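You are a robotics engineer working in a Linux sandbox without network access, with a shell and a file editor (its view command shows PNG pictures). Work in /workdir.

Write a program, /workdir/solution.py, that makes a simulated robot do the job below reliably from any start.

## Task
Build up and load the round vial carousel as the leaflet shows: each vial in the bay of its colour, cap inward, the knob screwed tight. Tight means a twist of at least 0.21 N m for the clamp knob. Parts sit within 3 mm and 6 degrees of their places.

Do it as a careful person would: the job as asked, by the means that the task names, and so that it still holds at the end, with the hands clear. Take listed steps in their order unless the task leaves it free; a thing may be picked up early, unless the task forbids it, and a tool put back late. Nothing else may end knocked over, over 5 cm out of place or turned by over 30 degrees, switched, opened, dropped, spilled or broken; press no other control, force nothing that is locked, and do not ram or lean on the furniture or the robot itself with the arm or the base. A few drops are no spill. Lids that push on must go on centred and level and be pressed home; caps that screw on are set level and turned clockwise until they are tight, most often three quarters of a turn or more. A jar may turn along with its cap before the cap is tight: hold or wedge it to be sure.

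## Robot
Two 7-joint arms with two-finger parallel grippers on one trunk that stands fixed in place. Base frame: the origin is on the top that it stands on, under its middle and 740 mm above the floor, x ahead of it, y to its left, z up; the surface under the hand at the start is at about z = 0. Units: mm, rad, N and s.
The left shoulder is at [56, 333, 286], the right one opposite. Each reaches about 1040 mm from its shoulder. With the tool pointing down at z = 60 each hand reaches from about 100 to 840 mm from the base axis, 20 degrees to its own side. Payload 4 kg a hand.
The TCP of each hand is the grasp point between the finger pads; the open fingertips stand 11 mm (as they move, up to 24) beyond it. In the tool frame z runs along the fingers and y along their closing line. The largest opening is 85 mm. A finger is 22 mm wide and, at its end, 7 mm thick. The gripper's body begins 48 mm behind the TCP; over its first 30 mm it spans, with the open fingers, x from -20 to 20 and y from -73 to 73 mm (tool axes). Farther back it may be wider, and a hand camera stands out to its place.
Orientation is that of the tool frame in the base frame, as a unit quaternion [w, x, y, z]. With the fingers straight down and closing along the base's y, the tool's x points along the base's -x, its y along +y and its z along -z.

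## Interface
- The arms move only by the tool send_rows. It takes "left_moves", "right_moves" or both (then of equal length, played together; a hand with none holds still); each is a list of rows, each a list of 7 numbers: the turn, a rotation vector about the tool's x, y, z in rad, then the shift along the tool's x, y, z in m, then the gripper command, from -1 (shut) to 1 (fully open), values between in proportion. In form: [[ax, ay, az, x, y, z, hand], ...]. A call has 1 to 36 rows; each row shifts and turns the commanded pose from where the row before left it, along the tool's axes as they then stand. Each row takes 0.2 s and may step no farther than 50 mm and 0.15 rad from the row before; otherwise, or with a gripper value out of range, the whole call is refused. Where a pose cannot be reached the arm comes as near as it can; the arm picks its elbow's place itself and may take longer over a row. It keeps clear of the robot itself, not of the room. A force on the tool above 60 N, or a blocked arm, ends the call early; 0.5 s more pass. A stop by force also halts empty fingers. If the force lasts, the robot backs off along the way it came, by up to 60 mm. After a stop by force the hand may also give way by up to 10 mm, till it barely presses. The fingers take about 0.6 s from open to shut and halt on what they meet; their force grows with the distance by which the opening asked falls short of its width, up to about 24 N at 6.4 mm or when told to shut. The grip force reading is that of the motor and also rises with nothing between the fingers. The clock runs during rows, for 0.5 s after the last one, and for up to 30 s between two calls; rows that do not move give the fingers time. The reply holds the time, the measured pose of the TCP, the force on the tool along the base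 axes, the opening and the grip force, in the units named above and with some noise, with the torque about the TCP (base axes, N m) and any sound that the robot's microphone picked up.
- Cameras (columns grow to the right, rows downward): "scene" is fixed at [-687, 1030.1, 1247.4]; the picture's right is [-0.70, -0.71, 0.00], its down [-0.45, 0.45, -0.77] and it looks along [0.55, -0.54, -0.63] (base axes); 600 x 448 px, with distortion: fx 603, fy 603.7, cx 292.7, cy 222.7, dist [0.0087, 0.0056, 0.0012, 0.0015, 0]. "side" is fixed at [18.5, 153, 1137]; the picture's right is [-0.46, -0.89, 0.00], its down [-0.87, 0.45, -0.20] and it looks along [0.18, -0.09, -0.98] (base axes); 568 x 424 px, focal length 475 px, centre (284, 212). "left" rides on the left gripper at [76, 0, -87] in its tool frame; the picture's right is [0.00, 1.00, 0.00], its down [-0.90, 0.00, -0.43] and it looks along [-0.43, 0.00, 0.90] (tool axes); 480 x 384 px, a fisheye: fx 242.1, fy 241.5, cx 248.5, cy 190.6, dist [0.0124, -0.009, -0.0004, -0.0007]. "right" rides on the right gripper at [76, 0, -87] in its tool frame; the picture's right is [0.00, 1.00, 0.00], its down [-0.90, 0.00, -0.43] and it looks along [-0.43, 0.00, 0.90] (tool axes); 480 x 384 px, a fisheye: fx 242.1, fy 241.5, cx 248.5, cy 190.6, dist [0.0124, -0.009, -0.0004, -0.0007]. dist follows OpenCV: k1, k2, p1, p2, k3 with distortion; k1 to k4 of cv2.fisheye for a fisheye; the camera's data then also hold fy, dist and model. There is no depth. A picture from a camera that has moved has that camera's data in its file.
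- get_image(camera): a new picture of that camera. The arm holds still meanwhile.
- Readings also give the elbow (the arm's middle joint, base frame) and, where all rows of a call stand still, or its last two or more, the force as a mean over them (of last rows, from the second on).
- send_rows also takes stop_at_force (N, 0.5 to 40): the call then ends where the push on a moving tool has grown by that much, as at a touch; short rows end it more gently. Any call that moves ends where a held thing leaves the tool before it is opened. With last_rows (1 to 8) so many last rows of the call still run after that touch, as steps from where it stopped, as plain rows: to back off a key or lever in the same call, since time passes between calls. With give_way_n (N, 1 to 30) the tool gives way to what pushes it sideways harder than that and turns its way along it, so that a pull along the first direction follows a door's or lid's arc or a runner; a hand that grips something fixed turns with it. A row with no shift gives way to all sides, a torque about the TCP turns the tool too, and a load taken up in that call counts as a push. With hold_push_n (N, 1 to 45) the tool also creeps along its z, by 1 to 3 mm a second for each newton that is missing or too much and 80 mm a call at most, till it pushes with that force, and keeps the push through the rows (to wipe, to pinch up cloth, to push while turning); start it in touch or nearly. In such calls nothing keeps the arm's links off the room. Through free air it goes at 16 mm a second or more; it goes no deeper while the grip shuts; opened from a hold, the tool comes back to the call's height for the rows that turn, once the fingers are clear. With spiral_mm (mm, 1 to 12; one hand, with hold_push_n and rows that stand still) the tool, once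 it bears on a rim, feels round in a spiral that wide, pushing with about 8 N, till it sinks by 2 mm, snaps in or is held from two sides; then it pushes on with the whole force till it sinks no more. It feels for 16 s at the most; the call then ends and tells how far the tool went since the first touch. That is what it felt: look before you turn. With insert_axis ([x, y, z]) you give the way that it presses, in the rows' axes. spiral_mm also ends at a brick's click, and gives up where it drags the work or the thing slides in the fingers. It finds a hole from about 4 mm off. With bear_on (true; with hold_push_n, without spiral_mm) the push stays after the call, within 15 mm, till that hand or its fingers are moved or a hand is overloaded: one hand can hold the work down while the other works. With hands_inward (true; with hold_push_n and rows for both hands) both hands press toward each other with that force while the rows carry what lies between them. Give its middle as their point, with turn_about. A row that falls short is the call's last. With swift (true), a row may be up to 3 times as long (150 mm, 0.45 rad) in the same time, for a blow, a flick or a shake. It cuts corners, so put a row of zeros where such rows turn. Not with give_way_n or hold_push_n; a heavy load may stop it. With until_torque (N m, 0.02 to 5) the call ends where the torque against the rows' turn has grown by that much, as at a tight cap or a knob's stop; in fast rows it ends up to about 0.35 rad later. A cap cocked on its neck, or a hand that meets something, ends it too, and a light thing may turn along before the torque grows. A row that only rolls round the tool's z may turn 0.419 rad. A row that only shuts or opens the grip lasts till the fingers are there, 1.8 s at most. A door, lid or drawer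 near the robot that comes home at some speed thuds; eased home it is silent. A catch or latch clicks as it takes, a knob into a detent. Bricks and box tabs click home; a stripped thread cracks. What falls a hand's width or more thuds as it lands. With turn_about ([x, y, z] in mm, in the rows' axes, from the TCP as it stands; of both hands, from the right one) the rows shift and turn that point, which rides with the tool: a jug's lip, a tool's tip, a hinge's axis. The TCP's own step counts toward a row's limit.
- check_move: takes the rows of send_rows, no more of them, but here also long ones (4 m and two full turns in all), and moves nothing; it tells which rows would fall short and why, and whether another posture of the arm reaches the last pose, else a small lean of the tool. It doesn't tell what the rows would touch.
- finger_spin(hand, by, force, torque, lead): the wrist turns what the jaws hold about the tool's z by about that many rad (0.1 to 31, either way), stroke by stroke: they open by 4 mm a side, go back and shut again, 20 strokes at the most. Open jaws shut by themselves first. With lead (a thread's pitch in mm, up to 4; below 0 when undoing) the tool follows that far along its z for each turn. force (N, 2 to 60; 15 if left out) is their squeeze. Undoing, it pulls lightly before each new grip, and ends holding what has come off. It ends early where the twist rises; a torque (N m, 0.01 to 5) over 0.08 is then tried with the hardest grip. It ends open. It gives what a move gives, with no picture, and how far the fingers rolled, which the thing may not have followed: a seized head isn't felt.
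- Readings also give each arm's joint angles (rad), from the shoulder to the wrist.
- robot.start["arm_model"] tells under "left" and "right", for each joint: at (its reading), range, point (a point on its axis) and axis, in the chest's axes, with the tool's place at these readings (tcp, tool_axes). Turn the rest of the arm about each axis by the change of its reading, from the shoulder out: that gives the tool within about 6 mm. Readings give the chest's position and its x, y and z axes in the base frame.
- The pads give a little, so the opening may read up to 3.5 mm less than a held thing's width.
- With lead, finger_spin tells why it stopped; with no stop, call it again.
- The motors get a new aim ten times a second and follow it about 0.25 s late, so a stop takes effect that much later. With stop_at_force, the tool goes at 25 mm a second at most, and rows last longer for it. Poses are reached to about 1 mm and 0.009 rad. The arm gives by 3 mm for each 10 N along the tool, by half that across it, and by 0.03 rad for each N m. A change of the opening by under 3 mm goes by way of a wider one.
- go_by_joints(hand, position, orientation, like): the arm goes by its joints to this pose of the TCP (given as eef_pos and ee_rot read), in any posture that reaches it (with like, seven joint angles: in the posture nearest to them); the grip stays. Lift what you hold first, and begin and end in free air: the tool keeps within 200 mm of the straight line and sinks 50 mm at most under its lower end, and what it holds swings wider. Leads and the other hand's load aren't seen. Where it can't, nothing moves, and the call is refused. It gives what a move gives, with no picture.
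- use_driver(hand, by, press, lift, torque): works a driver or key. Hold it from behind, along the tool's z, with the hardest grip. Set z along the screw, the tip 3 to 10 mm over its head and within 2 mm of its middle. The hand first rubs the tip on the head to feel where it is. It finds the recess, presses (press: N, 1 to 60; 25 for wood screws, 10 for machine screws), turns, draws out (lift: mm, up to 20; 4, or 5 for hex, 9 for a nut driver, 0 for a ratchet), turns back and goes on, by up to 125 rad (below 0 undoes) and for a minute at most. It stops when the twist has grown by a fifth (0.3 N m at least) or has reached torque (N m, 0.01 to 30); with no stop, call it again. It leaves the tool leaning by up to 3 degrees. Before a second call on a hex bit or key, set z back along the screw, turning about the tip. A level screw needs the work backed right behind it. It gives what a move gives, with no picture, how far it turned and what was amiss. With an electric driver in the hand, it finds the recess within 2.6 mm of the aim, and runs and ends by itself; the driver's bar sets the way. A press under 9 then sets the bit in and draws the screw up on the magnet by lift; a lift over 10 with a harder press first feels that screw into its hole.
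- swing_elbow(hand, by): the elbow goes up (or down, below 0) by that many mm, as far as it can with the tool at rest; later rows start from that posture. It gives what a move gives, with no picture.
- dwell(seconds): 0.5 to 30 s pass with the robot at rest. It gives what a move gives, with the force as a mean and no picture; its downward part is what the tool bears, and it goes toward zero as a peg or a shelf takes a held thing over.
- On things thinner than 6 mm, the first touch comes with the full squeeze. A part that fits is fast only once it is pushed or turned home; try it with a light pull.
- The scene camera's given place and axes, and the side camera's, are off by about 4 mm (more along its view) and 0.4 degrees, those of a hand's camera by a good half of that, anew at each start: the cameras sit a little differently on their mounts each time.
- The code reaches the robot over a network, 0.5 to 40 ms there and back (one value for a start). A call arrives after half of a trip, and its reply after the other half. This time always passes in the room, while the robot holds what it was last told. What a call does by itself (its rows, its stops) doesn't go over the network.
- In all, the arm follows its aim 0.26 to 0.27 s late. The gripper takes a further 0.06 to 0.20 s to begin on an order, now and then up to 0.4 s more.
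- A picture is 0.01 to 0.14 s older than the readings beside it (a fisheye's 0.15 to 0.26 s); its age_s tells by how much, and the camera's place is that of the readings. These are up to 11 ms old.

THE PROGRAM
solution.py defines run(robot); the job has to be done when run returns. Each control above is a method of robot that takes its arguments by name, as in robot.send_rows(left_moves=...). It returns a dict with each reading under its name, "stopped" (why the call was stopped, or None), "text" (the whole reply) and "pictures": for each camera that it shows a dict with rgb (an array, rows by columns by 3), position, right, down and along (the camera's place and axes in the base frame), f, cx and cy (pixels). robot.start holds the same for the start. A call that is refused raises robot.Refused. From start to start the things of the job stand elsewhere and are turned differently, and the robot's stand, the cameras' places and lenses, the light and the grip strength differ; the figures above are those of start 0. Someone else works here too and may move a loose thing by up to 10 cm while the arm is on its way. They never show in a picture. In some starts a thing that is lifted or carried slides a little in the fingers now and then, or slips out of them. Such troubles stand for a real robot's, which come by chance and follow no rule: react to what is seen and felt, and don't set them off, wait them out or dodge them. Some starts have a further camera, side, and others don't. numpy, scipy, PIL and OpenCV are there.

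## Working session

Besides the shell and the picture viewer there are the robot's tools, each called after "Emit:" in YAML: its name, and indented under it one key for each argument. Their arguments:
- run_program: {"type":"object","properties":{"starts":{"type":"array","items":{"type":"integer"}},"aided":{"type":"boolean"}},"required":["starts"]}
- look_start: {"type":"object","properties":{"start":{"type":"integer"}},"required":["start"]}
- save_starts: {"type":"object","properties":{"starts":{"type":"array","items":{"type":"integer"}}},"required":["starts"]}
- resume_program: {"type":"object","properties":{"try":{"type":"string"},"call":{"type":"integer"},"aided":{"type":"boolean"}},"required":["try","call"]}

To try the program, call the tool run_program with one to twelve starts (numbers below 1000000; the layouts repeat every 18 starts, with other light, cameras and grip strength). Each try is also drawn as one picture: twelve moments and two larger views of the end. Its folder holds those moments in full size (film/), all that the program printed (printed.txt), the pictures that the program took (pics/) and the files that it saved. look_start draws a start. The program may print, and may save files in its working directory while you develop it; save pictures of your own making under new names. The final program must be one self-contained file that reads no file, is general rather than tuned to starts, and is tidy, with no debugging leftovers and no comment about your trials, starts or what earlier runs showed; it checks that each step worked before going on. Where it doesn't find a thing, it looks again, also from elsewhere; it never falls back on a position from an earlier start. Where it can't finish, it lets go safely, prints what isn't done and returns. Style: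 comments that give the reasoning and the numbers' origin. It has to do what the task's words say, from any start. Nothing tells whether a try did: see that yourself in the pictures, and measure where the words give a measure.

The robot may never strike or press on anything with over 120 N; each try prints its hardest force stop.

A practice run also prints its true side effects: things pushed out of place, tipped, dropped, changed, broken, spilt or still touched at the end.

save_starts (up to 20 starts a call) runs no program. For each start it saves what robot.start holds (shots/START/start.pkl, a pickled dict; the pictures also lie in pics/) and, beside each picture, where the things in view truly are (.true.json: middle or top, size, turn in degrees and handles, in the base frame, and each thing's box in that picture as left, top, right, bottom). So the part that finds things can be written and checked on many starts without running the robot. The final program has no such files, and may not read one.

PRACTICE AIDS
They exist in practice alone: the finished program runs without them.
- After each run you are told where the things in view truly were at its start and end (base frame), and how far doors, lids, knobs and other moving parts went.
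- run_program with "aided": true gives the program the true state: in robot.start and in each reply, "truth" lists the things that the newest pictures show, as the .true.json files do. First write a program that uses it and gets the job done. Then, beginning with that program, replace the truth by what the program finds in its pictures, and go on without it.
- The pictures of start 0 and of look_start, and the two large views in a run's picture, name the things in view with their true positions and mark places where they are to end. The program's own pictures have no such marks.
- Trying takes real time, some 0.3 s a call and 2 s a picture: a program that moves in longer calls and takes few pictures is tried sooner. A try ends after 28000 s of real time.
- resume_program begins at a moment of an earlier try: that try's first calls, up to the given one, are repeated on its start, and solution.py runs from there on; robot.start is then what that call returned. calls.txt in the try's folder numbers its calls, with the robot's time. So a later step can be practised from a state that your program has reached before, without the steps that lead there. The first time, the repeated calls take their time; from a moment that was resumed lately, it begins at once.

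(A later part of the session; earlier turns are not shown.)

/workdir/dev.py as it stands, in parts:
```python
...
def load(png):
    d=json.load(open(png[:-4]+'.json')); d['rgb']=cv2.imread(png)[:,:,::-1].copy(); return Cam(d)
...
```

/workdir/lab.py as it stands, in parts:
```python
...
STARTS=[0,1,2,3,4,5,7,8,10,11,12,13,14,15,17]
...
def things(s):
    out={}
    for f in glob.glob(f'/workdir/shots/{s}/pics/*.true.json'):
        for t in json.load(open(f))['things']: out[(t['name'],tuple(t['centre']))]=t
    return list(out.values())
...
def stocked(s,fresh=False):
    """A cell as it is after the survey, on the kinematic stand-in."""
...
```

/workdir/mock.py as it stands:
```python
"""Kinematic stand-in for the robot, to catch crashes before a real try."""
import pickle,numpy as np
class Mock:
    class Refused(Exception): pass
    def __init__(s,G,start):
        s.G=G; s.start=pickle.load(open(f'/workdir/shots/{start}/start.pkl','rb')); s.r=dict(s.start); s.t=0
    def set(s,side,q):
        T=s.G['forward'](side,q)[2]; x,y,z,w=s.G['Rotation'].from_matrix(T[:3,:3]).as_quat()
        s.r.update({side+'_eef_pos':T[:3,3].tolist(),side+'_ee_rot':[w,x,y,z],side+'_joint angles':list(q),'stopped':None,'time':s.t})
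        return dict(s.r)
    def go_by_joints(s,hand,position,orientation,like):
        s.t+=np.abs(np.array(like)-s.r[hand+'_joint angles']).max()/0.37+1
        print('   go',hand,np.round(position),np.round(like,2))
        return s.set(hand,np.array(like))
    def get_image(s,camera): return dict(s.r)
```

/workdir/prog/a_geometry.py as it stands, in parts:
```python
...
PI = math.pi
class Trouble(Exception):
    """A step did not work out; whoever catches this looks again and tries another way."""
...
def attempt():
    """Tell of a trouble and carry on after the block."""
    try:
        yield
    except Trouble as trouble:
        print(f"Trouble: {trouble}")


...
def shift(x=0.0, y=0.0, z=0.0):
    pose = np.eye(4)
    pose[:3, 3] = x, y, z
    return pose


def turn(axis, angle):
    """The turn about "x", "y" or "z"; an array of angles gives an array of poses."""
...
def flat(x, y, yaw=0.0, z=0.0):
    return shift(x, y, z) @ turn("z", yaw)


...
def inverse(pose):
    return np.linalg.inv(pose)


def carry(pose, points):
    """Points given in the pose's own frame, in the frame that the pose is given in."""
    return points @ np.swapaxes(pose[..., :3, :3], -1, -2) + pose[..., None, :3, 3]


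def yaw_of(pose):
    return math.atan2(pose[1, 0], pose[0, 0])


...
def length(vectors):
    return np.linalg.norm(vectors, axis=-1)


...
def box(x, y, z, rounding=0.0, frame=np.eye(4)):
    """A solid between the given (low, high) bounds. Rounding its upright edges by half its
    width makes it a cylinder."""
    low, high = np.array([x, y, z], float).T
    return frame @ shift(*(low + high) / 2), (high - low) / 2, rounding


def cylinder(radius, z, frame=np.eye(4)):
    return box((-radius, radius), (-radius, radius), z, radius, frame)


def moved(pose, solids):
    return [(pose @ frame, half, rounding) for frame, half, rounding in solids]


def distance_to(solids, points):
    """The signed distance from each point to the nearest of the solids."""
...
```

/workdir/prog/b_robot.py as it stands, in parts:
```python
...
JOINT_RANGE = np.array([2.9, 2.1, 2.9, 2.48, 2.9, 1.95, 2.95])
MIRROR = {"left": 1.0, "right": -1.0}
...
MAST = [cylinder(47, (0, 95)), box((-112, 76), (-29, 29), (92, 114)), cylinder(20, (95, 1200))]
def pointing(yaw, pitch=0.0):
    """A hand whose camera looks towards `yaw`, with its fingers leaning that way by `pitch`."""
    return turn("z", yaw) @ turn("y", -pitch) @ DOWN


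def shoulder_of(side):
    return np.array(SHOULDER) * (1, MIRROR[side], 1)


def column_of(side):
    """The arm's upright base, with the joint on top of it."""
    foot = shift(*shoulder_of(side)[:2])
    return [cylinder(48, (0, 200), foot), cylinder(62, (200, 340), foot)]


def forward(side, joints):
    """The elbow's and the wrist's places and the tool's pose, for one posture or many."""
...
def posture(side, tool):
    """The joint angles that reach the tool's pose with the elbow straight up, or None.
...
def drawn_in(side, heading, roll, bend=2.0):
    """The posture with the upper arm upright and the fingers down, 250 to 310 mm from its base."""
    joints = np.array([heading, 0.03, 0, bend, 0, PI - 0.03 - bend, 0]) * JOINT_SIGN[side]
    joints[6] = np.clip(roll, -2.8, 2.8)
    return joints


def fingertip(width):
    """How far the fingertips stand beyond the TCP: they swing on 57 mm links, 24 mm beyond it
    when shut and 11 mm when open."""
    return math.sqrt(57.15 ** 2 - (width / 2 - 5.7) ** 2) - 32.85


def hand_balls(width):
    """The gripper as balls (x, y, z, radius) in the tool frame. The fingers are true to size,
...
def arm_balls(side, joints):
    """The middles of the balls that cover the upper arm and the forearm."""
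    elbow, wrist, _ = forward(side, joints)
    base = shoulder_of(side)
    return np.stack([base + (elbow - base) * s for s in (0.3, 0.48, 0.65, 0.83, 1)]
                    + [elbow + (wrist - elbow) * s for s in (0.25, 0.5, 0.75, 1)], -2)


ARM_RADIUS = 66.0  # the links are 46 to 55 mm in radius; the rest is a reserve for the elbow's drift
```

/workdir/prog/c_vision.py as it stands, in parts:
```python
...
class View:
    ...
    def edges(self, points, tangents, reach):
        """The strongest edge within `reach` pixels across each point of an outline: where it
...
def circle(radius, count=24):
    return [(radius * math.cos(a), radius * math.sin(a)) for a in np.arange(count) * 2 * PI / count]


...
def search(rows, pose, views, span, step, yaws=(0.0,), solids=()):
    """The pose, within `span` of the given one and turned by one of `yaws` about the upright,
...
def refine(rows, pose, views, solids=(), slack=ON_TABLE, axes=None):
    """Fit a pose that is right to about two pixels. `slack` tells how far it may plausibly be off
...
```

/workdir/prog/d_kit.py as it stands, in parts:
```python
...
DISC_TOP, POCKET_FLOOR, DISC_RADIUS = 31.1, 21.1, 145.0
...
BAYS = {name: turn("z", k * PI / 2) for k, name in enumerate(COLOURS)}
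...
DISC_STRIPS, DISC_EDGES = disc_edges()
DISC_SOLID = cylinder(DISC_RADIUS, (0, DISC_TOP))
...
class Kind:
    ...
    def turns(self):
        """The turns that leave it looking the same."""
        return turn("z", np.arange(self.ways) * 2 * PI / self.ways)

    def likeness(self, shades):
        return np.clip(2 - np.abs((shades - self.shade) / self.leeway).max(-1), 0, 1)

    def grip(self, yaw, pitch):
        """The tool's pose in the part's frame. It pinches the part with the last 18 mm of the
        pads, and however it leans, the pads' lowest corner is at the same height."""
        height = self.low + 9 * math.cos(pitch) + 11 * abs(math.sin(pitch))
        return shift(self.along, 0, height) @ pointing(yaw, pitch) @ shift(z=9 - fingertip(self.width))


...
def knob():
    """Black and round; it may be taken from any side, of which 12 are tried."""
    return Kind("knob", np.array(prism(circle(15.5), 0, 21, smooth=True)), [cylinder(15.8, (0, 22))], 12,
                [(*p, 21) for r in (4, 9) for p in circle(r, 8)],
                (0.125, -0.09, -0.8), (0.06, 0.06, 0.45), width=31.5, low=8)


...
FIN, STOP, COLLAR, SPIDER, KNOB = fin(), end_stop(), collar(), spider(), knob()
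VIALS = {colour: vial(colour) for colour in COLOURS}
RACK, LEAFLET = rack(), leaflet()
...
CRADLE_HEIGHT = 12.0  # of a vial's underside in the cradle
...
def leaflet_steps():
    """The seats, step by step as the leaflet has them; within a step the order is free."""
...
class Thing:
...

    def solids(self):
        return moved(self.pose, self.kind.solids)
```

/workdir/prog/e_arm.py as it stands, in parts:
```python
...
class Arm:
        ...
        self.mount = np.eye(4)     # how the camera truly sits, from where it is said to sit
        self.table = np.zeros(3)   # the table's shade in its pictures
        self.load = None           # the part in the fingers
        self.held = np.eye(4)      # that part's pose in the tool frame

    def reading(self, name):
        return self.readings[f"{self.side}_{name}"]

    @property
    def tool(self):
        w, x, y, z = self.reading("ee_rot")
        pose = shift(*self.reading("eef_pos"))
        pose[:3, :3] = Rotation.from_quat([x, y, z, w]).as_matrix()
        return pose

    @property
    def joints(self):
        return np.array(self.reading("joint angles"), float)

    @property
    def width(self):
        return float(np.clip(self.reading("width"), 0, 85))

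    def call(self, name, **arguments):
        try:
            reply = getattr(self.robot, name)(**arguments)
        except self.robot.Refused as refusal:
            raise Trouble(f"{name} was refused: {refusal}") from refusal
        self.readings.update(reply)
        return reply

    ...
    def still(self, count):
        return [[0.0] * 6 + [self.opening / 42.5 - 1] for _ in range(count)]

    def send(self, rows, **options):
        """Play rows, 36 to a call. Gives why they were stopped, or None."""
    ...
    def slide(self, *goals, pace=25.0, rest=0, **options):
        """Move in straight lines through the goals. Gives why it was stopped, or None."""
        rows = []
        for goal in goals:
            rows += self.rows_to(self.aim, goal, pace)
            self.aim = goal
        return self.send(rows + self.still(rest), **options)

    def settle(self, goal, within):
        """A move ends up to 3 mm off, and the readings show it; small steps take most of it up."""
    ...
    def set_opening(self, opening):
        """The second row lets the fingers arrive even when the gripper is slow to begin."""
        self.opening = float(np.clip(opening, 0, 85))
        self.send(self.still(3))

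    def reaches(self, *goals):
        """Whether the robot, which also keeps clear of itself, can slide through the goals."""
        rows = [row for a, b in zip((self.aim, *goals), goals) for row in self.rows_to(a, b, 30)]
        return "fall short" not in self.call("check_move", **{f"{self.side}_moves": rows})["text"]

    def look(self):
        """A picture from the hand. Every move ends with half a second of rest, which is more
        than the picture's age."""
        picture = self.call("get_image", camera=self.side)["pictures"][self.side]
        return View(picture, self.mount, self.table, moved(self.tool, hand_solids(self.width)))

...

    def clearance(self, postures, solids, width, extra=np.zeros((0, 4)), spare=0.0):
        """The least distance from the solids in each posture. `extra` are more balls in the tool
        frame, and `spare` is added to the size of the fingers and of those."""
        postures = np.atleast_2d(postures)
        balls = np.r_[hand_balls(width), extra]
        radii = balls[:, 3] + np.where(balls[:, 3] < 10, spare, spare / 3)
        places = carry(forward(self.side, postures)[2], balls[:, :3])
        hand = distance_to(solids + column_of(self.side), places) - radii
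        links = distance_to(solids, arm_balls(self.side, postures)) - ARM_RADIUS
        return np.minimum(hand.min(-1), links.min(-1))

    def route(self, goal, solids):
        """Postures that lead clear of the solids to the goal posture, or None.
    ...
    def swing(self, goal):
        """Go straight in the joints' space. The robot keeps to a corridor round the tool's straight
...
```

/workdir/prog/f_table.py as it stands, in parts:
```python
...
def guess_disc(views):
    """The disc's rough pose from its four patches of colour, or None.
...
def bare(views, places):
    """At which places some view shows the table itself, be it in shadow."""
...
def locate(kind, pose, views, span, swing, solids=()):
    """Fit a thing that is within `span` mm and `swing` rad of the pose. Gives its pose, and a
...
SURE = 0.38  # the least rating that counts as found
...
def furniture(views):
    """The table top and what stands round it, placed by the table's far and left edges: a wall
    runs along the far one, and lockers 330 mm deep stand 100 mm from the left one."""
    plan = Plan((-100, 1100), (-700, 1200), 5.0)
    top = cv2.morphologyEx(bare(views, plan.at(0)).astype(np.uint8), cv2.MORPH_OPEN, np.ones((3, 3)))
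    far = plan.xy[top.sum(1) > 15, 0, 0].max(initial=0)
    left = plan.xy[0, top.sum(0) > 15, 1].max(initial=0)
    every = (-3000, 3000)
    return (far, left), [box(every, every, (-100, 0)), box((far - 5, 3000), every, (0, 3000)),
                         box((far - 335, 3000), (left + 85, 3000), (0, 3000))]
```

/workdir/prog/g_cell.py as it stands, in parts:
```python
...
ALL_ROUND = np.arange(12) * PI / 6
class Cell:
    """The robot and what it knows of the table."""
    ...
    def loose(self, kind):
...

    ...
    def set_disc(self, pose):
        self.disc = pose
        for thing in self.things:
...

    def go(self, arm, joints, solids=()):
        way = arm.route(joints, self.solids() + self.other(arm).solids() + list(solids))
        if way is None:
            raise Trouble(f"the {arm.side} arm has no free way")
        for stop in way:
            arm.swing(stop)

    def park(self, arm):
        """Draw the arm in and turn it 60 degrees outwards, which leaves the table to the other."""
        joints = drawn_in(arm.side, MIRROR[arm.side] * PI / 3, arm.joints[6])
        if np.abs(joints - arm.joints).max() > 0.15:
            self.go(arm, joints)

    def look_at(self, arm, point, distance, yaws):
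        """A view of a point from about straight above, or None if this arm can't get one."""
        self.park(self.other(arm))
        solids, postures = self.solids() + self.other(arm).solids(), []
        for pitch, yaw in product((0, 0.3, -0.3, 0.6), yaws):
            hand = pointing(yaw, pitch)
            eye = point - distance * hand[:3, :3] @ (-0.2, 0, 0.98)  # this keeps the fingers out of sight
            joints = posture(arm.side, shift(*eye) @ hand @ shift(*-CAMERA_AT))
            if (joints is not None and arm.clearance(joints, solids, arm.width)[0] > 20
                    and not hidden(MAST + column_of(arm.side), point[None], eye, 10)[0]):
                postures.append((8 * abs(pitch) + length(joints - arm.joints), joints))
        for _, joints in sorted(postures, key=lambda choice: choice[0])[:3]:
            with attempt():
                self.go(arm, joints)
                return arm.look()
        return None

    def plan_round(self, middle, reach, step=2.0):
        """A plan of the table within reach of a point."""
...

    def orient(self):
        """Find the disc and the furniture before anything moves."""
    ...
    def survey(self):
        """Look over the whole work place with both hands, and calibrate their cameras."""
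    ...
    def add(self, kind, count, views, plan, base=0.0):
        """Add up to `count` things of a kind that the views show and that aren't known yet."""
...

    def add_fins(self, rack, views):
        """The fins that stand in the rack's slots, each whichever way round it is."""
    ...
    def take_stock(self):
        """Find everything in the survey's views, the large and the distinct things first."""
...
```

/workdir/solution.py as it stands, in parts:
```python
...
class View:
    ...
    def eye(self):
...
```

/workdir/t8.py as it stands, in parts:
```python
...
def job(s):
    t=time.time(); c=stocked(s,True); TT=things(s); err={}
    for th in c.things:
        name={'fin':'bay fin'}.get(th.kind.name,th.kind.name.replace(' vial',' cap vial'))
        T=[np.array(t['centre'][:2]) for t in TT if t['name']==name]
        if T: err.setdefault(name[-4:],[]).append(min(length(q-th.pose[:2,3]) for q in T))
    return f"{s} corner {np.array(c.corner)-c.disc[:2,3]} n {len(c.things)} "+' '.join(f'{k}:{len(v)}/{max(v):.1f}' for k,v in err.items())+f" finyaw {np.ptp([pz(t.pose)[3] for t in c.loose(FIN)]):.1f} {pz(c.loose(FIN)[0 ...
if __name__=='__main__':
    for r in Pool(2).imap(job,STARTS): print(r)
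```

```bash
cd /workdir; python3 - <<'EOF'
s=open('prog/e_arm.py').read()
a=s.index('    def solids(self):'); b=s.index('    def clearance(')
s=s[:a]+'''    @property
    def parked(self):
        """Drawn in and turned 60 degrees outwards, the arm leaves the table to the other."""
        return drawn_in(self.side, MIRROR[self.side] * PI / 3, self.joints[6])

    def solids(self, joints):
        """This arm in a posture, as an obstacle for the other one."""
        balls = hand_balls(self.width)
        balls = balls[balls[:, 3] > 10]
        places = np.r_[carry(forward(self.side, joints)[2], balls[:, :3]), arm_balls(self.side, joints)]
        radii = np.r_[balls[:, 3] + 8, np.full(len(places) - len(balls), ARM_RADIUS)]
        return column_of(self.side) + [cylinder(r, (-r, r), shift(*p)) for p, r in zip(places, radii)]

'''+s[b:]
open('prog/e_arm.py','w').write(s)
s=open('prog/g_cell.py').read()
a=s.index('    def go(self'); b=s.index('    def look_at(')
s=s[:a]+'''    def go(self, arm, joints, solids=()):
        other = self.other(arm)
        way = joints is not None and arm.route(joints, self.solids() + other.solids(other.joints) + list(solids))
        if not way:
            raise Trouble(f"the {arm.side} arm has no free way")
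        for stop in way:
            arm.swing(stop)

    def park(self, arm):
        if np.abs(arm.parked - arm.joints).max() > 0.15:
            self.go(arm, arm.parked)

'''+s[b:]
s=s.replace('''        self.park(self.other(arm))
        solids, postures = self.solids() + self.other(arm).solids(), []''','''        other = self.other(arm)
        solids, postures = self.solids() + other.solids(other.parked), []''')
s=s.replace('''            with attempt():
                self.go(arm, joints)
                return arm.look()''','''            with attempt():
                self.park(other)
                self.go(arm, joints)
                return arm.look()''')
s=s.rstrip()+'''

    def views_of(self, point, distance=260):
        """Views of a place from up to three sides, by whichever arm can get them."""
        views = []
        for arm in sorted(self.arms, key=lambda arm: length(arm.tool[:3, 3] - point)):
            for sector in ALL_ROUND.reshape(3, 4):
                view = self.look_at(arm, point, distance, sector)
                views += [view] if view else []
            if len(views) > 1:
                break
        return views

    def look_for(self, kind, count, near):
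        """Look again for things that aren't where they were: first round that place, within the
        100 mm that somebody may have moved them, and then all over the work place."""
        places = [near] + [self.disc[:3, 3] + (x, y, 0) for x in (-180, 130) for y in (230, -230)]
        found = []
        for place in places:
            views, plan = self.views_of(place * (1, 1, 0)), self.plan_round(place, 200)
            if kind is FIN:
                self.things = [t for t in self.things if t.seat or t.kind not in (FIN, RACK)]
                for rack in self.add(RACK, 1, views, self.plan_round(place, 260, 4.0)):
                    self.add_fins(rack, views)
                found = self.loose(FIN)
            for base in (CRADLE_HEIGHT, 0.0) if kind in VIALS.values() else (0.0,):
                if len(found) < count and kind is not FIN:
                    found += self.add(kind, count - len(found), views, plan, base)
            if len(found) >= count:
                return

    def see_disc(self, views, span=5.0):
        """The disc is loose, and any push may shift or turn it; so it is measured again and again."""
        solids = [solid for thing in self.things if thing.seat for solid in thing.solids()]
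        solids += [solid for arm in self.arms if arm.load
                   for solid in moved(arm.tool @ arm.held, arm.load.kind.solids)]
        yaws = np.linspace(-span, span, 11) / 100
        pose, _ = search(DISC_EDGES, self.disc, views, span, span / 5, yaws, solids)
        pose, share, count = refine(DISC_EDGES, pose, views, solids)
        if share > 0.5 and count > 40:
            self.set_disc(pose)
        return share > 0.5 and count > 40

    def find_disc(self):
        views = self.views_of(self.disc[:3, 3], 330)
        guess = guess_disc(views) if views else None
        if guess is not None:
            self.disc = guess
        if guess is None or not (self.see_disc(views, 12.0) and self.see_disc(views)):
            raise Trouble("the disc was not found again")


'''
open('prog/g_cell.py','w').write(s)
s=open('prog/d_kit.py').read()
s=s.replace("it may be taken from any side, of which 12 are tried","it may be taken from any side, of which eight are tried").replace("[cylinder(15.8, (0, 22))], 12,","[cylinder(15.8, (0, 22))], 8,")
s=s.replace('''    def likeness(self''','''    def grip_yaws(self):
        """The ways the hand may face on it; two at least, since the fingers are alike."""
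        return np.linspace(0, 2 * PI, max(self.ways, 2), endpoint=False)

    def likeness(self''')
open('prog/d_kit.py','w').write(s)
s=open('prog/f_table.py').read()
s=s.replace("box((far - 5, 3000), every","box((far + 3, 3000), every").replace("box((far - 335, 3000)","box((far - 325, 3000)")
open('prog/f_table.py','w').write(s)
EOF
cat > prog/h_plan.py <<'EOF'
# ---------------------------------------------------------------------------------------------
# Choosing the arm and the grip
# ---------------------------------------------------------------------------------------------

# Near its own base an arm can't point straight down, so the hand may lean about the line on
# which its fingers close. That leaves the pads flat on the part.
PITCHES = np.array([0, 0.2, -0.2, 0.4, -0.4, 0.6, -0.6, 0.8, -0.8])
HOVER = 70.0    # from this far back along its fingers, a hand has the part in the middle of its picture
CARRY = 66.0    # a carried part's foot passes 11 mm over the seated fins and end stops


@dataclass
class Move:
    """One part, taken by one arm with one grip, to one place."""
    cost: float
    part: Thing
    choice: tuple         # the indices of the arm, the pitch and the grip's yaw
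    turned: float         # by how much the part ends turned in its place, where that looks the same
    seat: Seat = None     # where it goes,
    spot: np.ndarray = None  # or else where on the table it is set down, to be taken anew


class Planner:
    def __init__(self, cell):
        self.cell = cell
        self.failures = {}  # for each part, how often each choice has gone wrong

    def efforts(self, part, pose, above, gap):
        """How awkward it is to hold the part at a pose, for each arm, pitch and yaw of the grip;
        infinite where the arm can't, or would touch something on the way in or out."""
        cell, kind = self.cell, part.kind
        table = np.full((2, len(PITCHES), len(kind.grip_yaws())), np.inf)
        beside = MAST + [s for thing in cell.things for s in thing.solids()
                         if not thing.seat and thing is not part and thing.kind is not RACK]
        for a, arm in enumerate(cell.arms):
            solids = cell.solids(part) + cell.other(arm).solids(cell.other(arm).parked)
            for (p, pitch), (w, yaw) in product(enumerate(PITCHES), enumerate(kind.grip_yaws())):
                tool = pose @ kind.grip(yaw, pitch)
                ends = [posture(arm.side, end) for end in
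                        (tool @ shift(z=-HOVER), tool, shift(z=above - pose[2, 3]) @ tool)]
                if any(end is None for end in ends) or np.abs(np.diff(ends, axis=0)).max() > 0.7:
                    continue
                way = np.r_[np.linspace(ends[0], ends[1], 4), np.linspace(ends[1], ends[2], 3)[1:]]
                if arm.clearance(way, solids, kind.width + gap).min() > 0.5:
                    room = arm.clearance(way, beside, kind.width + gap).min()
                    limits = np.maximum(np.abs(ends) - JOINT_RANGE + 0.15, 0).max()
                    table[a, p, w] = abs(pitch) + max(0, 15 - room) / 8 + 4 * limits
        return table

    def taking(self, part):
        table = self.efforts(part, part.pose, CARRY, part.kind.gap)
        for choice, count in self.failures.get(part, {}).items():
            table[choice] += count
        return table

    def putting(self, part, seat):
        table = self.efforts(part, self.cell.disc @ seat.pose, seat.above, RELEASE * part.kind.gap)
        if part.kind is KNOB:
            table[:, 1:] = np.inf  # it is screwed on about the hand's own axis
        return table

    def failed(self, move):
        counts = self.failures.setdefault(move.part, {})
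        counts[move.choice] = counts.get(move.choice, 0) + 1

    def best(self, part, taking, putting, **goal):
        """The easiest grip that serves at both ends. A part that looks the same from several
        sides may go into its place any of these ways round."""
        total = taking[..., :, None] + putting[..., None, :]
        if part.kind.ways == 1:
            total += np.where(np.eye(2), 0, np.inf)
        for a, arm in enumerate(self.cell.arms):
            total[a] += 0.3 * (np.abs(arm.joints - arm.parked).max() < 0.15)  # changing arms takes time
        a, p, taken, put = np.unravel_index(total.argmin(), total.shape)
        yaws = part.kind.grip_yaws()
        return Move(total.min(), part, (a, p, taken), yaws[put] - yaws[taken], **goal)

    def by_way_of_table(self, part, taking, putting):
        """A move to a free spot from which the part can be taken to its seat, or None."""
        cell = self.cell
        reach = length(part.kind.edges[:, :2]).max() + 25
        spots = cell.plan_round(cell.disc[:3, 3], 340, 30.0).at(0).reshape(-1, 3)
        round_them = spots[:, None] + [(*p, 0) for r in (reach / 3, reach) for p in circle(r, 12)]
        free = bare(cell.views, round_them).all(1)
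        free &= distance_to(cell.solids(part), spots + (0, 0, reach + 1)) > reach
        free &= distance_to([s for thing in cell.things for s in thing.solids()], spots) > reach
        # Spots are tried from those where the arms are most at ease, 400 mm from their bases.
        ease = sum(np.abs(length(spots[:, :2] - shoulder_of(arm.side)[:2]) - 400) for arm in cell.arms)
        moves = []
        for spot, yaw in product(spots[free][np.argsort(ease[free])], (0, PI / 2)[:1 + (part.kind.ways < 4)]):
            pose = flat(*spot[:2], yaw)
            there = self.efforts(part, pose, CARRY, part.kind.gap)
            move = self.best(part, taking, there, spot=pose)
            move.cost += self.best(part, there, putting).cost
            moves += [move] if move.cost < np.inf else []
            if len(moves) > 3:
                break
        return min(moves, key=lambda move: move.cost, default=None)

    def next_move(self, seats, later):
        """The next move towards one of the seats. The parts are shared out over these and the
        `later` seats of their kind, so that no awkward part is left with a seat it can't reach."""
        kind = seats[0].kind
        seats, parts = [s for s in seats if s.kind is kind], self.cell.loose(kind)
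        every = seats + [seat for seat in later if seat.kind is kind]
        takings = [self.taking(part) for part in parts]
        puttings = [self.putting(parts[0], seat) for seat in every]
        moves = [[self.best(part, taking, putting, seat=seat) for seat, putting in zip(every, puttings)]
                 for part, taking in zip(parts, takings)]
        costs = np.minimum([[move.cost for move in row] for row in moves], 50)
        shares = [(i, j) for i, j in zip(*linear_sum_assignment(costs + 0.1 * costs ** 2)) if j < len(seats)]
        for i, j in sorted(shares or [(0, 0)], key=lambda share: costs[share]):
            if costs[i, j] < 50:
                return moves[i][j]
            move = kind is not FIN and self.by_way_of_table(parts[i], takings[i], puttings[j])
            if move:
                return move
        raise Trouble(f"no grip was found for the {kind.name}")


EOF
sed -i 's|^CARRY = 66.0 .*|&\nRELEASE = 0.6   # of the gap: a vial is let go with the fingers 1.6 mm from the fins|' prog/h_plan.py
cat > prog/i_job.py <<'EOF'
# ---------------------------------------------------------------------------------------------
# The job
# ---------------------------------------------------------------------------------------------

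TIGHT = 0.33  # N m: the 0.21 that is asked for, and half as much again for the reading's error


class Job:
    def __init__(self, robot):
        self.cell = Cell(robot)
        self.planner = Planner(self.cell)
        self.steps = leaflet_steps()
        self.tight = False

    def open_seats(self, seats):
        return [seat for seat in seats if all(thing.seat is not seat for thing in self.cell.things)]

    def take(self, arm, part, grip):
        """Look at the part from close by, grip it and lift it."""
        cell, kind = self.cell, part.kind
        cell.park(cell.other(arm))
        if abs(arm.opening - kind.width - kind.gap) > 0.1:
            arm.set_opening(kind.width + kind.gap)
        cell.go(arm, posture(arm.side, part.pose @ grip @ shift(z=-HOVER)))
        holders = [s for thing in cell.things if thing.kind is RACK for s in thing.solids()]
        pose, rating = locate(kind, part.pose, [arm.look()], 6, 0.1 * (kind is not KNOB), holders)
        if rating < SURE:
            cell.things.remove(part)
            cell.look_for(kind, 1, part.pose[:3, 3])
            raise Trouble(f"the {kind.name} was no longer in its place")
        part.pose = pose
        tool = pose @ grip
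        near = tool @ shift(z=-(kind.solids[0][1][2] * 2 - kind.low + 6))
        if not arm.reaches(near, tool, shift(z=CARRY - pose[2, 3]) @ tool):
            raise Trouble(f"the {arm.side} arm can't reach the {kind.name} that way")
        blocked = arm.slide(near, pace=15)
        arm.settle(near, 0.6)
        blocked = blocked or arm.slide(shift(*tool[:3, 3] - near[:3, 3]) @ arm.aim, pace=5, stop_at_force=6)
        if not blocked:
            arm.settle(tool, 0.6)
            before = arm.tool
            arm.set_opening(0)
        if blocked or not self.grips(arm, kind):
            arm.set_opening(kind.width + kind.gap)
            arm.slide(tool @ shift(z=-HOVER), pace=15)
            raise Trouble(f"the fingers did not close on the {kind.name}")
        # The pads centre the part and square it up; only its place along them remains as it was seen.
        off = (inverse(tool) @ before)[:3, 3]
        arm.load, arm.held = part, shift(-off[0], 0, -off[2]) @ inverse(grip)
        arm.slide(shift(z=12) @ arm.aim, pace=4)
        arm.slide(shift(z=CARRY - pose[2, 3] - 12) @ arm.aim, pace=15)
        self.check_load(arm)

    @staticmethod
    def grips(arm, kind):
        """The pads give, so the opening reads up to 3.5 mm under the part's width."""
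        return max(kind.width - 4, 0.8) < arm.width < kind.width + 2.5

    def check_load(self, arm):
        if not self.grips(arm, arm.load.kind):
            part, arm.load = arm.load, None
            self.cell.things.remove(part)
            raise Trouble(f"the {part.kind.name} slipped out of the fingers")

    def lower(self, arm, goal, rim):
        """Lower the held part into its place. Tells whether it went all the way in."""
        def height():
            return (arm.tool @ arm.held)[2, 3] - goal[2, 3]

        depth = rim - goal[2, 3]
        ready = shift(z=depth + 3) @ goal @ inverse(arm.held)
        if not arm.slide(ready, pace=8, stop_at_force=6):
            arm.settle(ready, 0.3)
            arm.slide(shift(z=-depth - 6) @ arm.aim, pace=1.5, stop_at_force=4)
        if 1.5 < height() < depth + 2:
            # The slots leave 0.3 mm a side, less than the arm's scatter, so the part is felt in.
            # One that has started in only needs a push; feeling round would drag the disc.
            feel = {"spiral_mm": 2.5} if height() > depth - 3 else {}
            arm.send(arm.still(4), hold_push_n=8, insert_axis=(-arm.tool[2, :3]).tolist(), **feel)
            arm.aim = arm.tool
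        self.check_load(arm)
        return height() < 1.5

    def let_go(self, arm):
        part, arm.load = arm.load, None
        part.pose = arm.tool @ arm.held
        arm.set_opening(part.kind.width + RELEASE * part.kind.gap)
        arm.slide(arm.tool @ shift(z=-25), pace=6)
        arm.slide(arm.aim @ shift(z=25 - HOVER), pace=15)

    def fit(self, arm, seat, turned):
        """Bring the held part over its seat, measure the disc from there, and lower the part."""
        cell = self.cell
        for _ in range(5):
            over = shift(z=seat.above - seat.pose[2, 3]) @ cell.disc @ seat.pose @ turn("z", turned)
            over = over @ inverse(arm.held)
            if length(over[:3, 3] - arm.tool[:3, 3]) > 5:
                cell.go(arm, posture(arm.side, over))
            self.check_load(arm)
            if not cell.see_disc([arm.look()]):
                cell.find_disc()
                continue
            if self.lower(arm, cell.disc @ seat.pose @ turn("z", turned), seat.rim):
                return
            arm.slide(shift(z=over[2, 3] - arm.tool[2, 3]) @ arm.tool, pace=8)
        raise Trouble(f"the {seat.name} would not go in")

    def set_down(self, arm, pose, rim):
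        """Stand the held part on the table, or back in its holder."""
        over = shift(z=CARRY - pose[2, 3]) @ pose @ inverse(arm.held)
        self.cell.go(arm, posture(arm.side, over))
        self.check_load(arm)
        part = arm.load
        self.lower(arm, pose, rim)
        self.let_go(arm)
        part.pose = flat(*part.pose[:2, 3], yaw_of(part.pose), pose[2, 3])

    def carry_out(self, move):
        cell, part = self.cell, move.part
        a, p, w = move.choice
        arm = cell.arms[a]
        self.take(arm, part, part.kind.grip(part.kind.grip_yaws()[w], PITCHES[p]))
        if not move.seat:
            self.set_down(arm, move.spot @ turn("z", move.turned), 0)
            return
        self.fit(arm, move.seat, move.turned)
        if part.kind is KNOB:
            self.screw_on(arm)
        self.let_go(arm)
        part.seat = move.seat
        view = arm.look()
        cell.see_disc([view])
        cell.set_disc(cell.disc)
        pose, rating = locate(part.kind, part.pose, [view], 3, 0, moved(cell.disc, [DISC_SOLID]))

    def bracing(self, arm, sweep):
        """The pose in which the other arm's shut fingertips best press on the disc, between two
        bays and leaning away from the hand that turns the knob."""
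        cell, holder = self.cell, self.cell.other(arm)
        solids, choices = cell.solids() + arm.solids(arm.joints) + sweep, []
        for bay, side, lean, yaw in product(BAYS.values(), (55, -55), (0.5, 0.7, -0.5, -0.7), ALL_ROUND):
            corner = 11 * abs(math.sin(lean))  # of the fingertips, which touches first
            place = carry(cell.disc @ bay, np.array([[112.0, side, DISC_TOP + corner]]))[0]
            tool = shift(*place) @ pointing(yaw, lean) @ shift(z=-fingertip(0))
            ends = [posture(holder.side, shift(z=z) @ tool) for z in (6, 45)]
            if all(end is not None for end in ends) and holder.clearance(ends, solids, 0).min() > 2:
                room = holder.clearance(ends, MAST + arm.solids(arm.joints) + sweep, 0).min()
                limits = (JOINT_RANGE - np.abs(ends)).min()
                choices.append((min(room, 40) + 100 * min(limits, 0.3) - 20 * abs(lean), tool))
        return [tool for _, tool in sorted(choices, key=lambda choice: -choice[0])]

    def screw_on(self, arm):
        """Turn the knob tight. The disc would turn along, so the other hand holds it down."""
        cell, holder = self.cell, self.cell.other(arm)
        axis = shift(*arm.tool[:3, 3])
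        sweep = [cylinder(85, (40, 90), axis), cylinder(115, (65, 210), axis)]  # of the turning hand
        holder.set_opening(0)
        for tool in self.bracing(arm, sweep)[:4]:
            with attempt():
                cell.go(holder, posture(holder.side, shift(z=45) @ tool), sweep)
                holder.slide(shift(z=-4) @ tool, pace=4, stop_at_force=4)
                if abs(holder.tool[2, 3] - tool[2, 3]) < 3:
                    break
                holder.slide(shift(z=45) @ tool, pace=8)
        else:
            raise Trouble("the other hand found no place to hold the disc")
        # 15 N at 125 mm from the middle hold several times the knob's twist by friction.
        holder.send(holder.still(4), hold_push_n=15, insert_axis=(-holder.tool[2, :3]).tolist(), bear_on=True)
        # The thread has a pitch of 1.25 mm and takes about five and a half turns.
        for _ in range(6):
            reply = arm.call("finger_spin", hand=arm.side, by=25, force=20, torque=TIGHT, lead=1.25)
            if reply["stopped"]:
                break
        arm.aim = arm.tool
        self.tight = "torque" in (reply["stopped"] or "")
        holder.aim = holder.tool
        holder.slide(shift(z=45) @ holder.tool, pace=8)
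        cell.park(holder)

    def do_step(self, number):
        seats, later = self.steps[number], sum(self.steps[number + 1:], [])
        troubles = 0
        while self.open_seats(seats):
            if troubles > 8:
                raise Trouble(f"the {self.open_seats(seats)[0].name} is not in its place")
            troubles += 1
            move = None
            try:
                kind = self.open_seats(seats)[0].kind
                if not self.cell.loose(kind):
                    self.cell.look_for(kind, 1, self.cell.disc[:3, 3])
                if not self.cell.loose(kind):
                    raise Trouble(f"no {kind.name} was found")
                move = self.planner.next_move(self.open_seats(seats), later)
                self.carry_out(move)
                troubles = 0 if move.seat else troubles
            except Trouble as trouble:
                print(f"Trouble: {trouble}")
                if move:
                    self.planner.failed(move)
                for arm in self.cell.arms:
                    if arm.load:
                        self.set_down(arm, arm.load.pose, arm.load.pose[2, 3] + 9 * (arm.load.kind is FIN))

    def run(self):
        self.cell.orient()
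        self.cell.survey()
        self.cell.take_stock()
        for number in range(len(self.steps)):
            self.do_step(number)
        for arm in self.cell.arms:
            self.cell.park(arm)


def run(robot):
    with attempt():
        Job(robot).run()
EOF
cat > t9.py <<'EOF'
from lab import *
from multiprocessing import Pool
import io,contextlib
def job(s):
    c=stocked(s); J=Job(c.robot); J.cell=c; J.planner=P=Planner(c); out=f'{s}: '; t=time.time(); last=None
    def at(arm,tool):
        for a in c.arms: a.readings.update(c.robot.set(a.side,a.parked if a is not arm else posture(a.side,tool)))
    for n,seats in enumerate(J.steps):
        while J.open_seats(seats):
            if not c.loose(J.open_seats(seats)[0].kind): out+='MISSING '; break
            try: m=P.next_move(J.open_seats(seats),sum(J.steps[n+1:],[]))
            except Trouble as e: out+=f'!!{e} '; break
            a,p,w=m.choice; arm=c.arms[a]; k=m.part.kind; g=k.grip(k.grip_yaws()[w],PITCHES[p])
            out+=f"{k.name[:2]}{'RL'[a]}{PITCHES[p]:+.1f}".replace('+0.0','')+(f'({m.cost:.1f})' if m.cost>1.2 else '')+('' if m.seat else f'>{m.spot[:2,3].round()}')+' '
            if arm is not last: at(None,None)
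            last=arm; o=c.other(arm); goal=(c.disc@m.seat.pose if m.seat else m.spot)@turn('z',m.turned)
            arm.readings[arm.side+'_width']=k.width+k.gap
            if not arm.route(posture(arm.side,m.part.pose@g@shift(z=-HOVER)),c.solids()+o.solids(o.joints)): out+='NOROUTE1 '
            at(arm,shift(z=CARRY-m.part.pose[2,3])@m.part.pose@g); arm.load=m.part; arm.held=inverse(g); arm.readings[arm.side+'_width']=k.width
            if not arm.route(posture(arm.side,shift(z=(m.seat.above if m.seat else CARRY)-goal[2,3])@goal@g),c.solids()+o.solids(o.joints)): out+='NOROUTE2 '
            if k is KNOB and m.seat:
                at(arm,goal@g); ax=shift(*arm.tool[:3,3]); sw=[cylinder(85,(40,90),ax),cylinder(115,(65,210),ax)]; B=J.bracing(arm,sw); o.readings[o.side+'_width']=0
                out+=f'brace{len(B)} '+(f"{(B[0][:2,3]-c.disc[:2,3]).round()} route {len(o.route(posture(o.side,shift(z=45)@B[0]),c.solids()+arm.solids(arm.joints)+sw) or [])} " if B else '')
            arm.load=None; m.part.seat=m.seat; m.part.pose=goal; at(arm,goal@g@shift(z=-HOVER))
    return out+f't {time.time()-t:.0f}'
if __name__=='__main__':
    for r in Pool(2).imap(job,[int(a) for a in sys.argv[1:]] or STARTS): print(r,flush=True)
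EOF
OMP_NUM_THREADS=1 timeout 560 python3 t9.py
```

```text
0: fiL fiL fiL fiL fiL fiR fiR+0.2 fiR-0.2 enR enR enR+0.2 enL+0.4(2.2) puL(1.3) teL(1.3) piL orL coL spR knR brace7 [ 63. 125.] route 2 t 37
1: fiL fiL fiL fiL fiL fiR fiR+0.2 fiR+0.2 enR enR enL enR-0.2(1.9) puL(1.7) teL(1.2) piL orL coL spL knL brace8 [  63. -125.] route 1 t 34
2: fiL fiL fiL fiL fiL fiL-0.2 fiL+0.4(1.2) fiL+0.4 enL enL enL enR+0.6(1.5) puL(1.5) teL(1.3) piL+0.2(1.5) orL coL spL knR(1.3) brace10 [ 63. 125.] route 2 t 24
3: fiL fiL fiL fiL fiL fiL fiR-0.2 fiR-0.2 enL enR+0.4 enR+0.8(1.6) NOROUTE1 NOROUTE2 !!no grip was found for the end stop puL(1.6) teL(1.3) piL orL coL spL knL+0.4>[253. -47.] knL brace8 [  63. -125.] route 1 t 46
4: fiL fiL fiL fiL fiR fiR fiR+0.2 fiR+0.2 enR enR enL enL+0.2(1.5) puL(1.3) teL(1.3) piL orL coL spL knR brace7 [ 63. 125.] route 2 t 31
5: fiL fiL fiL fiL fiR fiR+0.2 fiR fiR enR enR enL enL-0.2(1.2) puL(1.3) teL(1.2) piL orL coL spL knL+0.2(1.2)>[193. -37.] knL brace9 [  62. -126.] route 1 t 35
7: fiL fiL fiL fiL fiL fiL+0.2 fiL-0.2 fiL+0.4 enL+0.2 enL+0.6(1.5) enL+0.8(1.6) enR+0.2(2.0) puR(1.4) teR piR orR coL spL knR(1.9) brace10 [ 63. 125.] route 2 t 32
8: fiL fiL fiL fiL fiL fiR fiR+0.2 fiR+0.2 enR enR enL !!no grip was found for the end stop puL(1.3) teL(1.4) piL orL coL spL knL brace8 [  62. -126.] route 1 t 43
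10: fiL fiL fiL fiL fiL fiL+0.2 fiL+0.2 fiL+0.4 enL enR enR+0.6 enL+0.2(1.7) puL(1.3) teL(1.3) piL+0.2(1.4) orL coL spL knR brace11 [ 63. 125.] route 2 t 31
11: fiL fiL fiL fiL fiL fiL fiL+0.2 MISSING enL enL+0.2 enL+0.6(1.4) enL+0.8(1.8) puR(1.6) teL(1.6) piR(1.3) orR coR+0.2 spR knR brace9 [ 62. 126.] route 1 t 26
12: fiL fiL fiL fiL fiL fiL fiL+0.2 fiL+0.2 enL enL enL !!no grip was found for the end stop puR(1.7)>[433. 272.] puL teL(1.2) piL+0.2(1.8) orL coL spL knL+0.6(1.5)>[403. 122.] knL brace8 [ -63. -125.] route 1 t 39
13: fiL fiL fiL fiL fiR fiR-0.2 fiR+0.2 fiR+0.2 enR enR enL enR+0.2 puL(1.6) teL(1.3) piL orL coR spR knR brace7 [ 63. 125.] route 2 t 34
14: fiL fiL fiL fiL fiL fiR fiR+0.2 fiR+0.2 enR enR enR+0.2 enL puL+0.2(1.7) teL(1.3) piL orL coL spL knL brace9 [  63. -125.] route 1 t 36
15: fiL fiL fiL fiL fiL fiL+0.2 fiL+0.2 fiL+0.4 enL enR enL+0.2 enL+0.6(1.3) puL(1.3) teL(1.3) piL+0.2(1.4) orL coR+0.2 spR knR brace11 [ 63. 125.] route 2 t 29
17: fiL fiL fiL fiL fiL fiR fiR fiR+0.2 enR enR enR enL+0.2 puL(1.4) teL(1.3) piL orL coR spR knR brace8 [ 62. 126.] route 3 t 36
```

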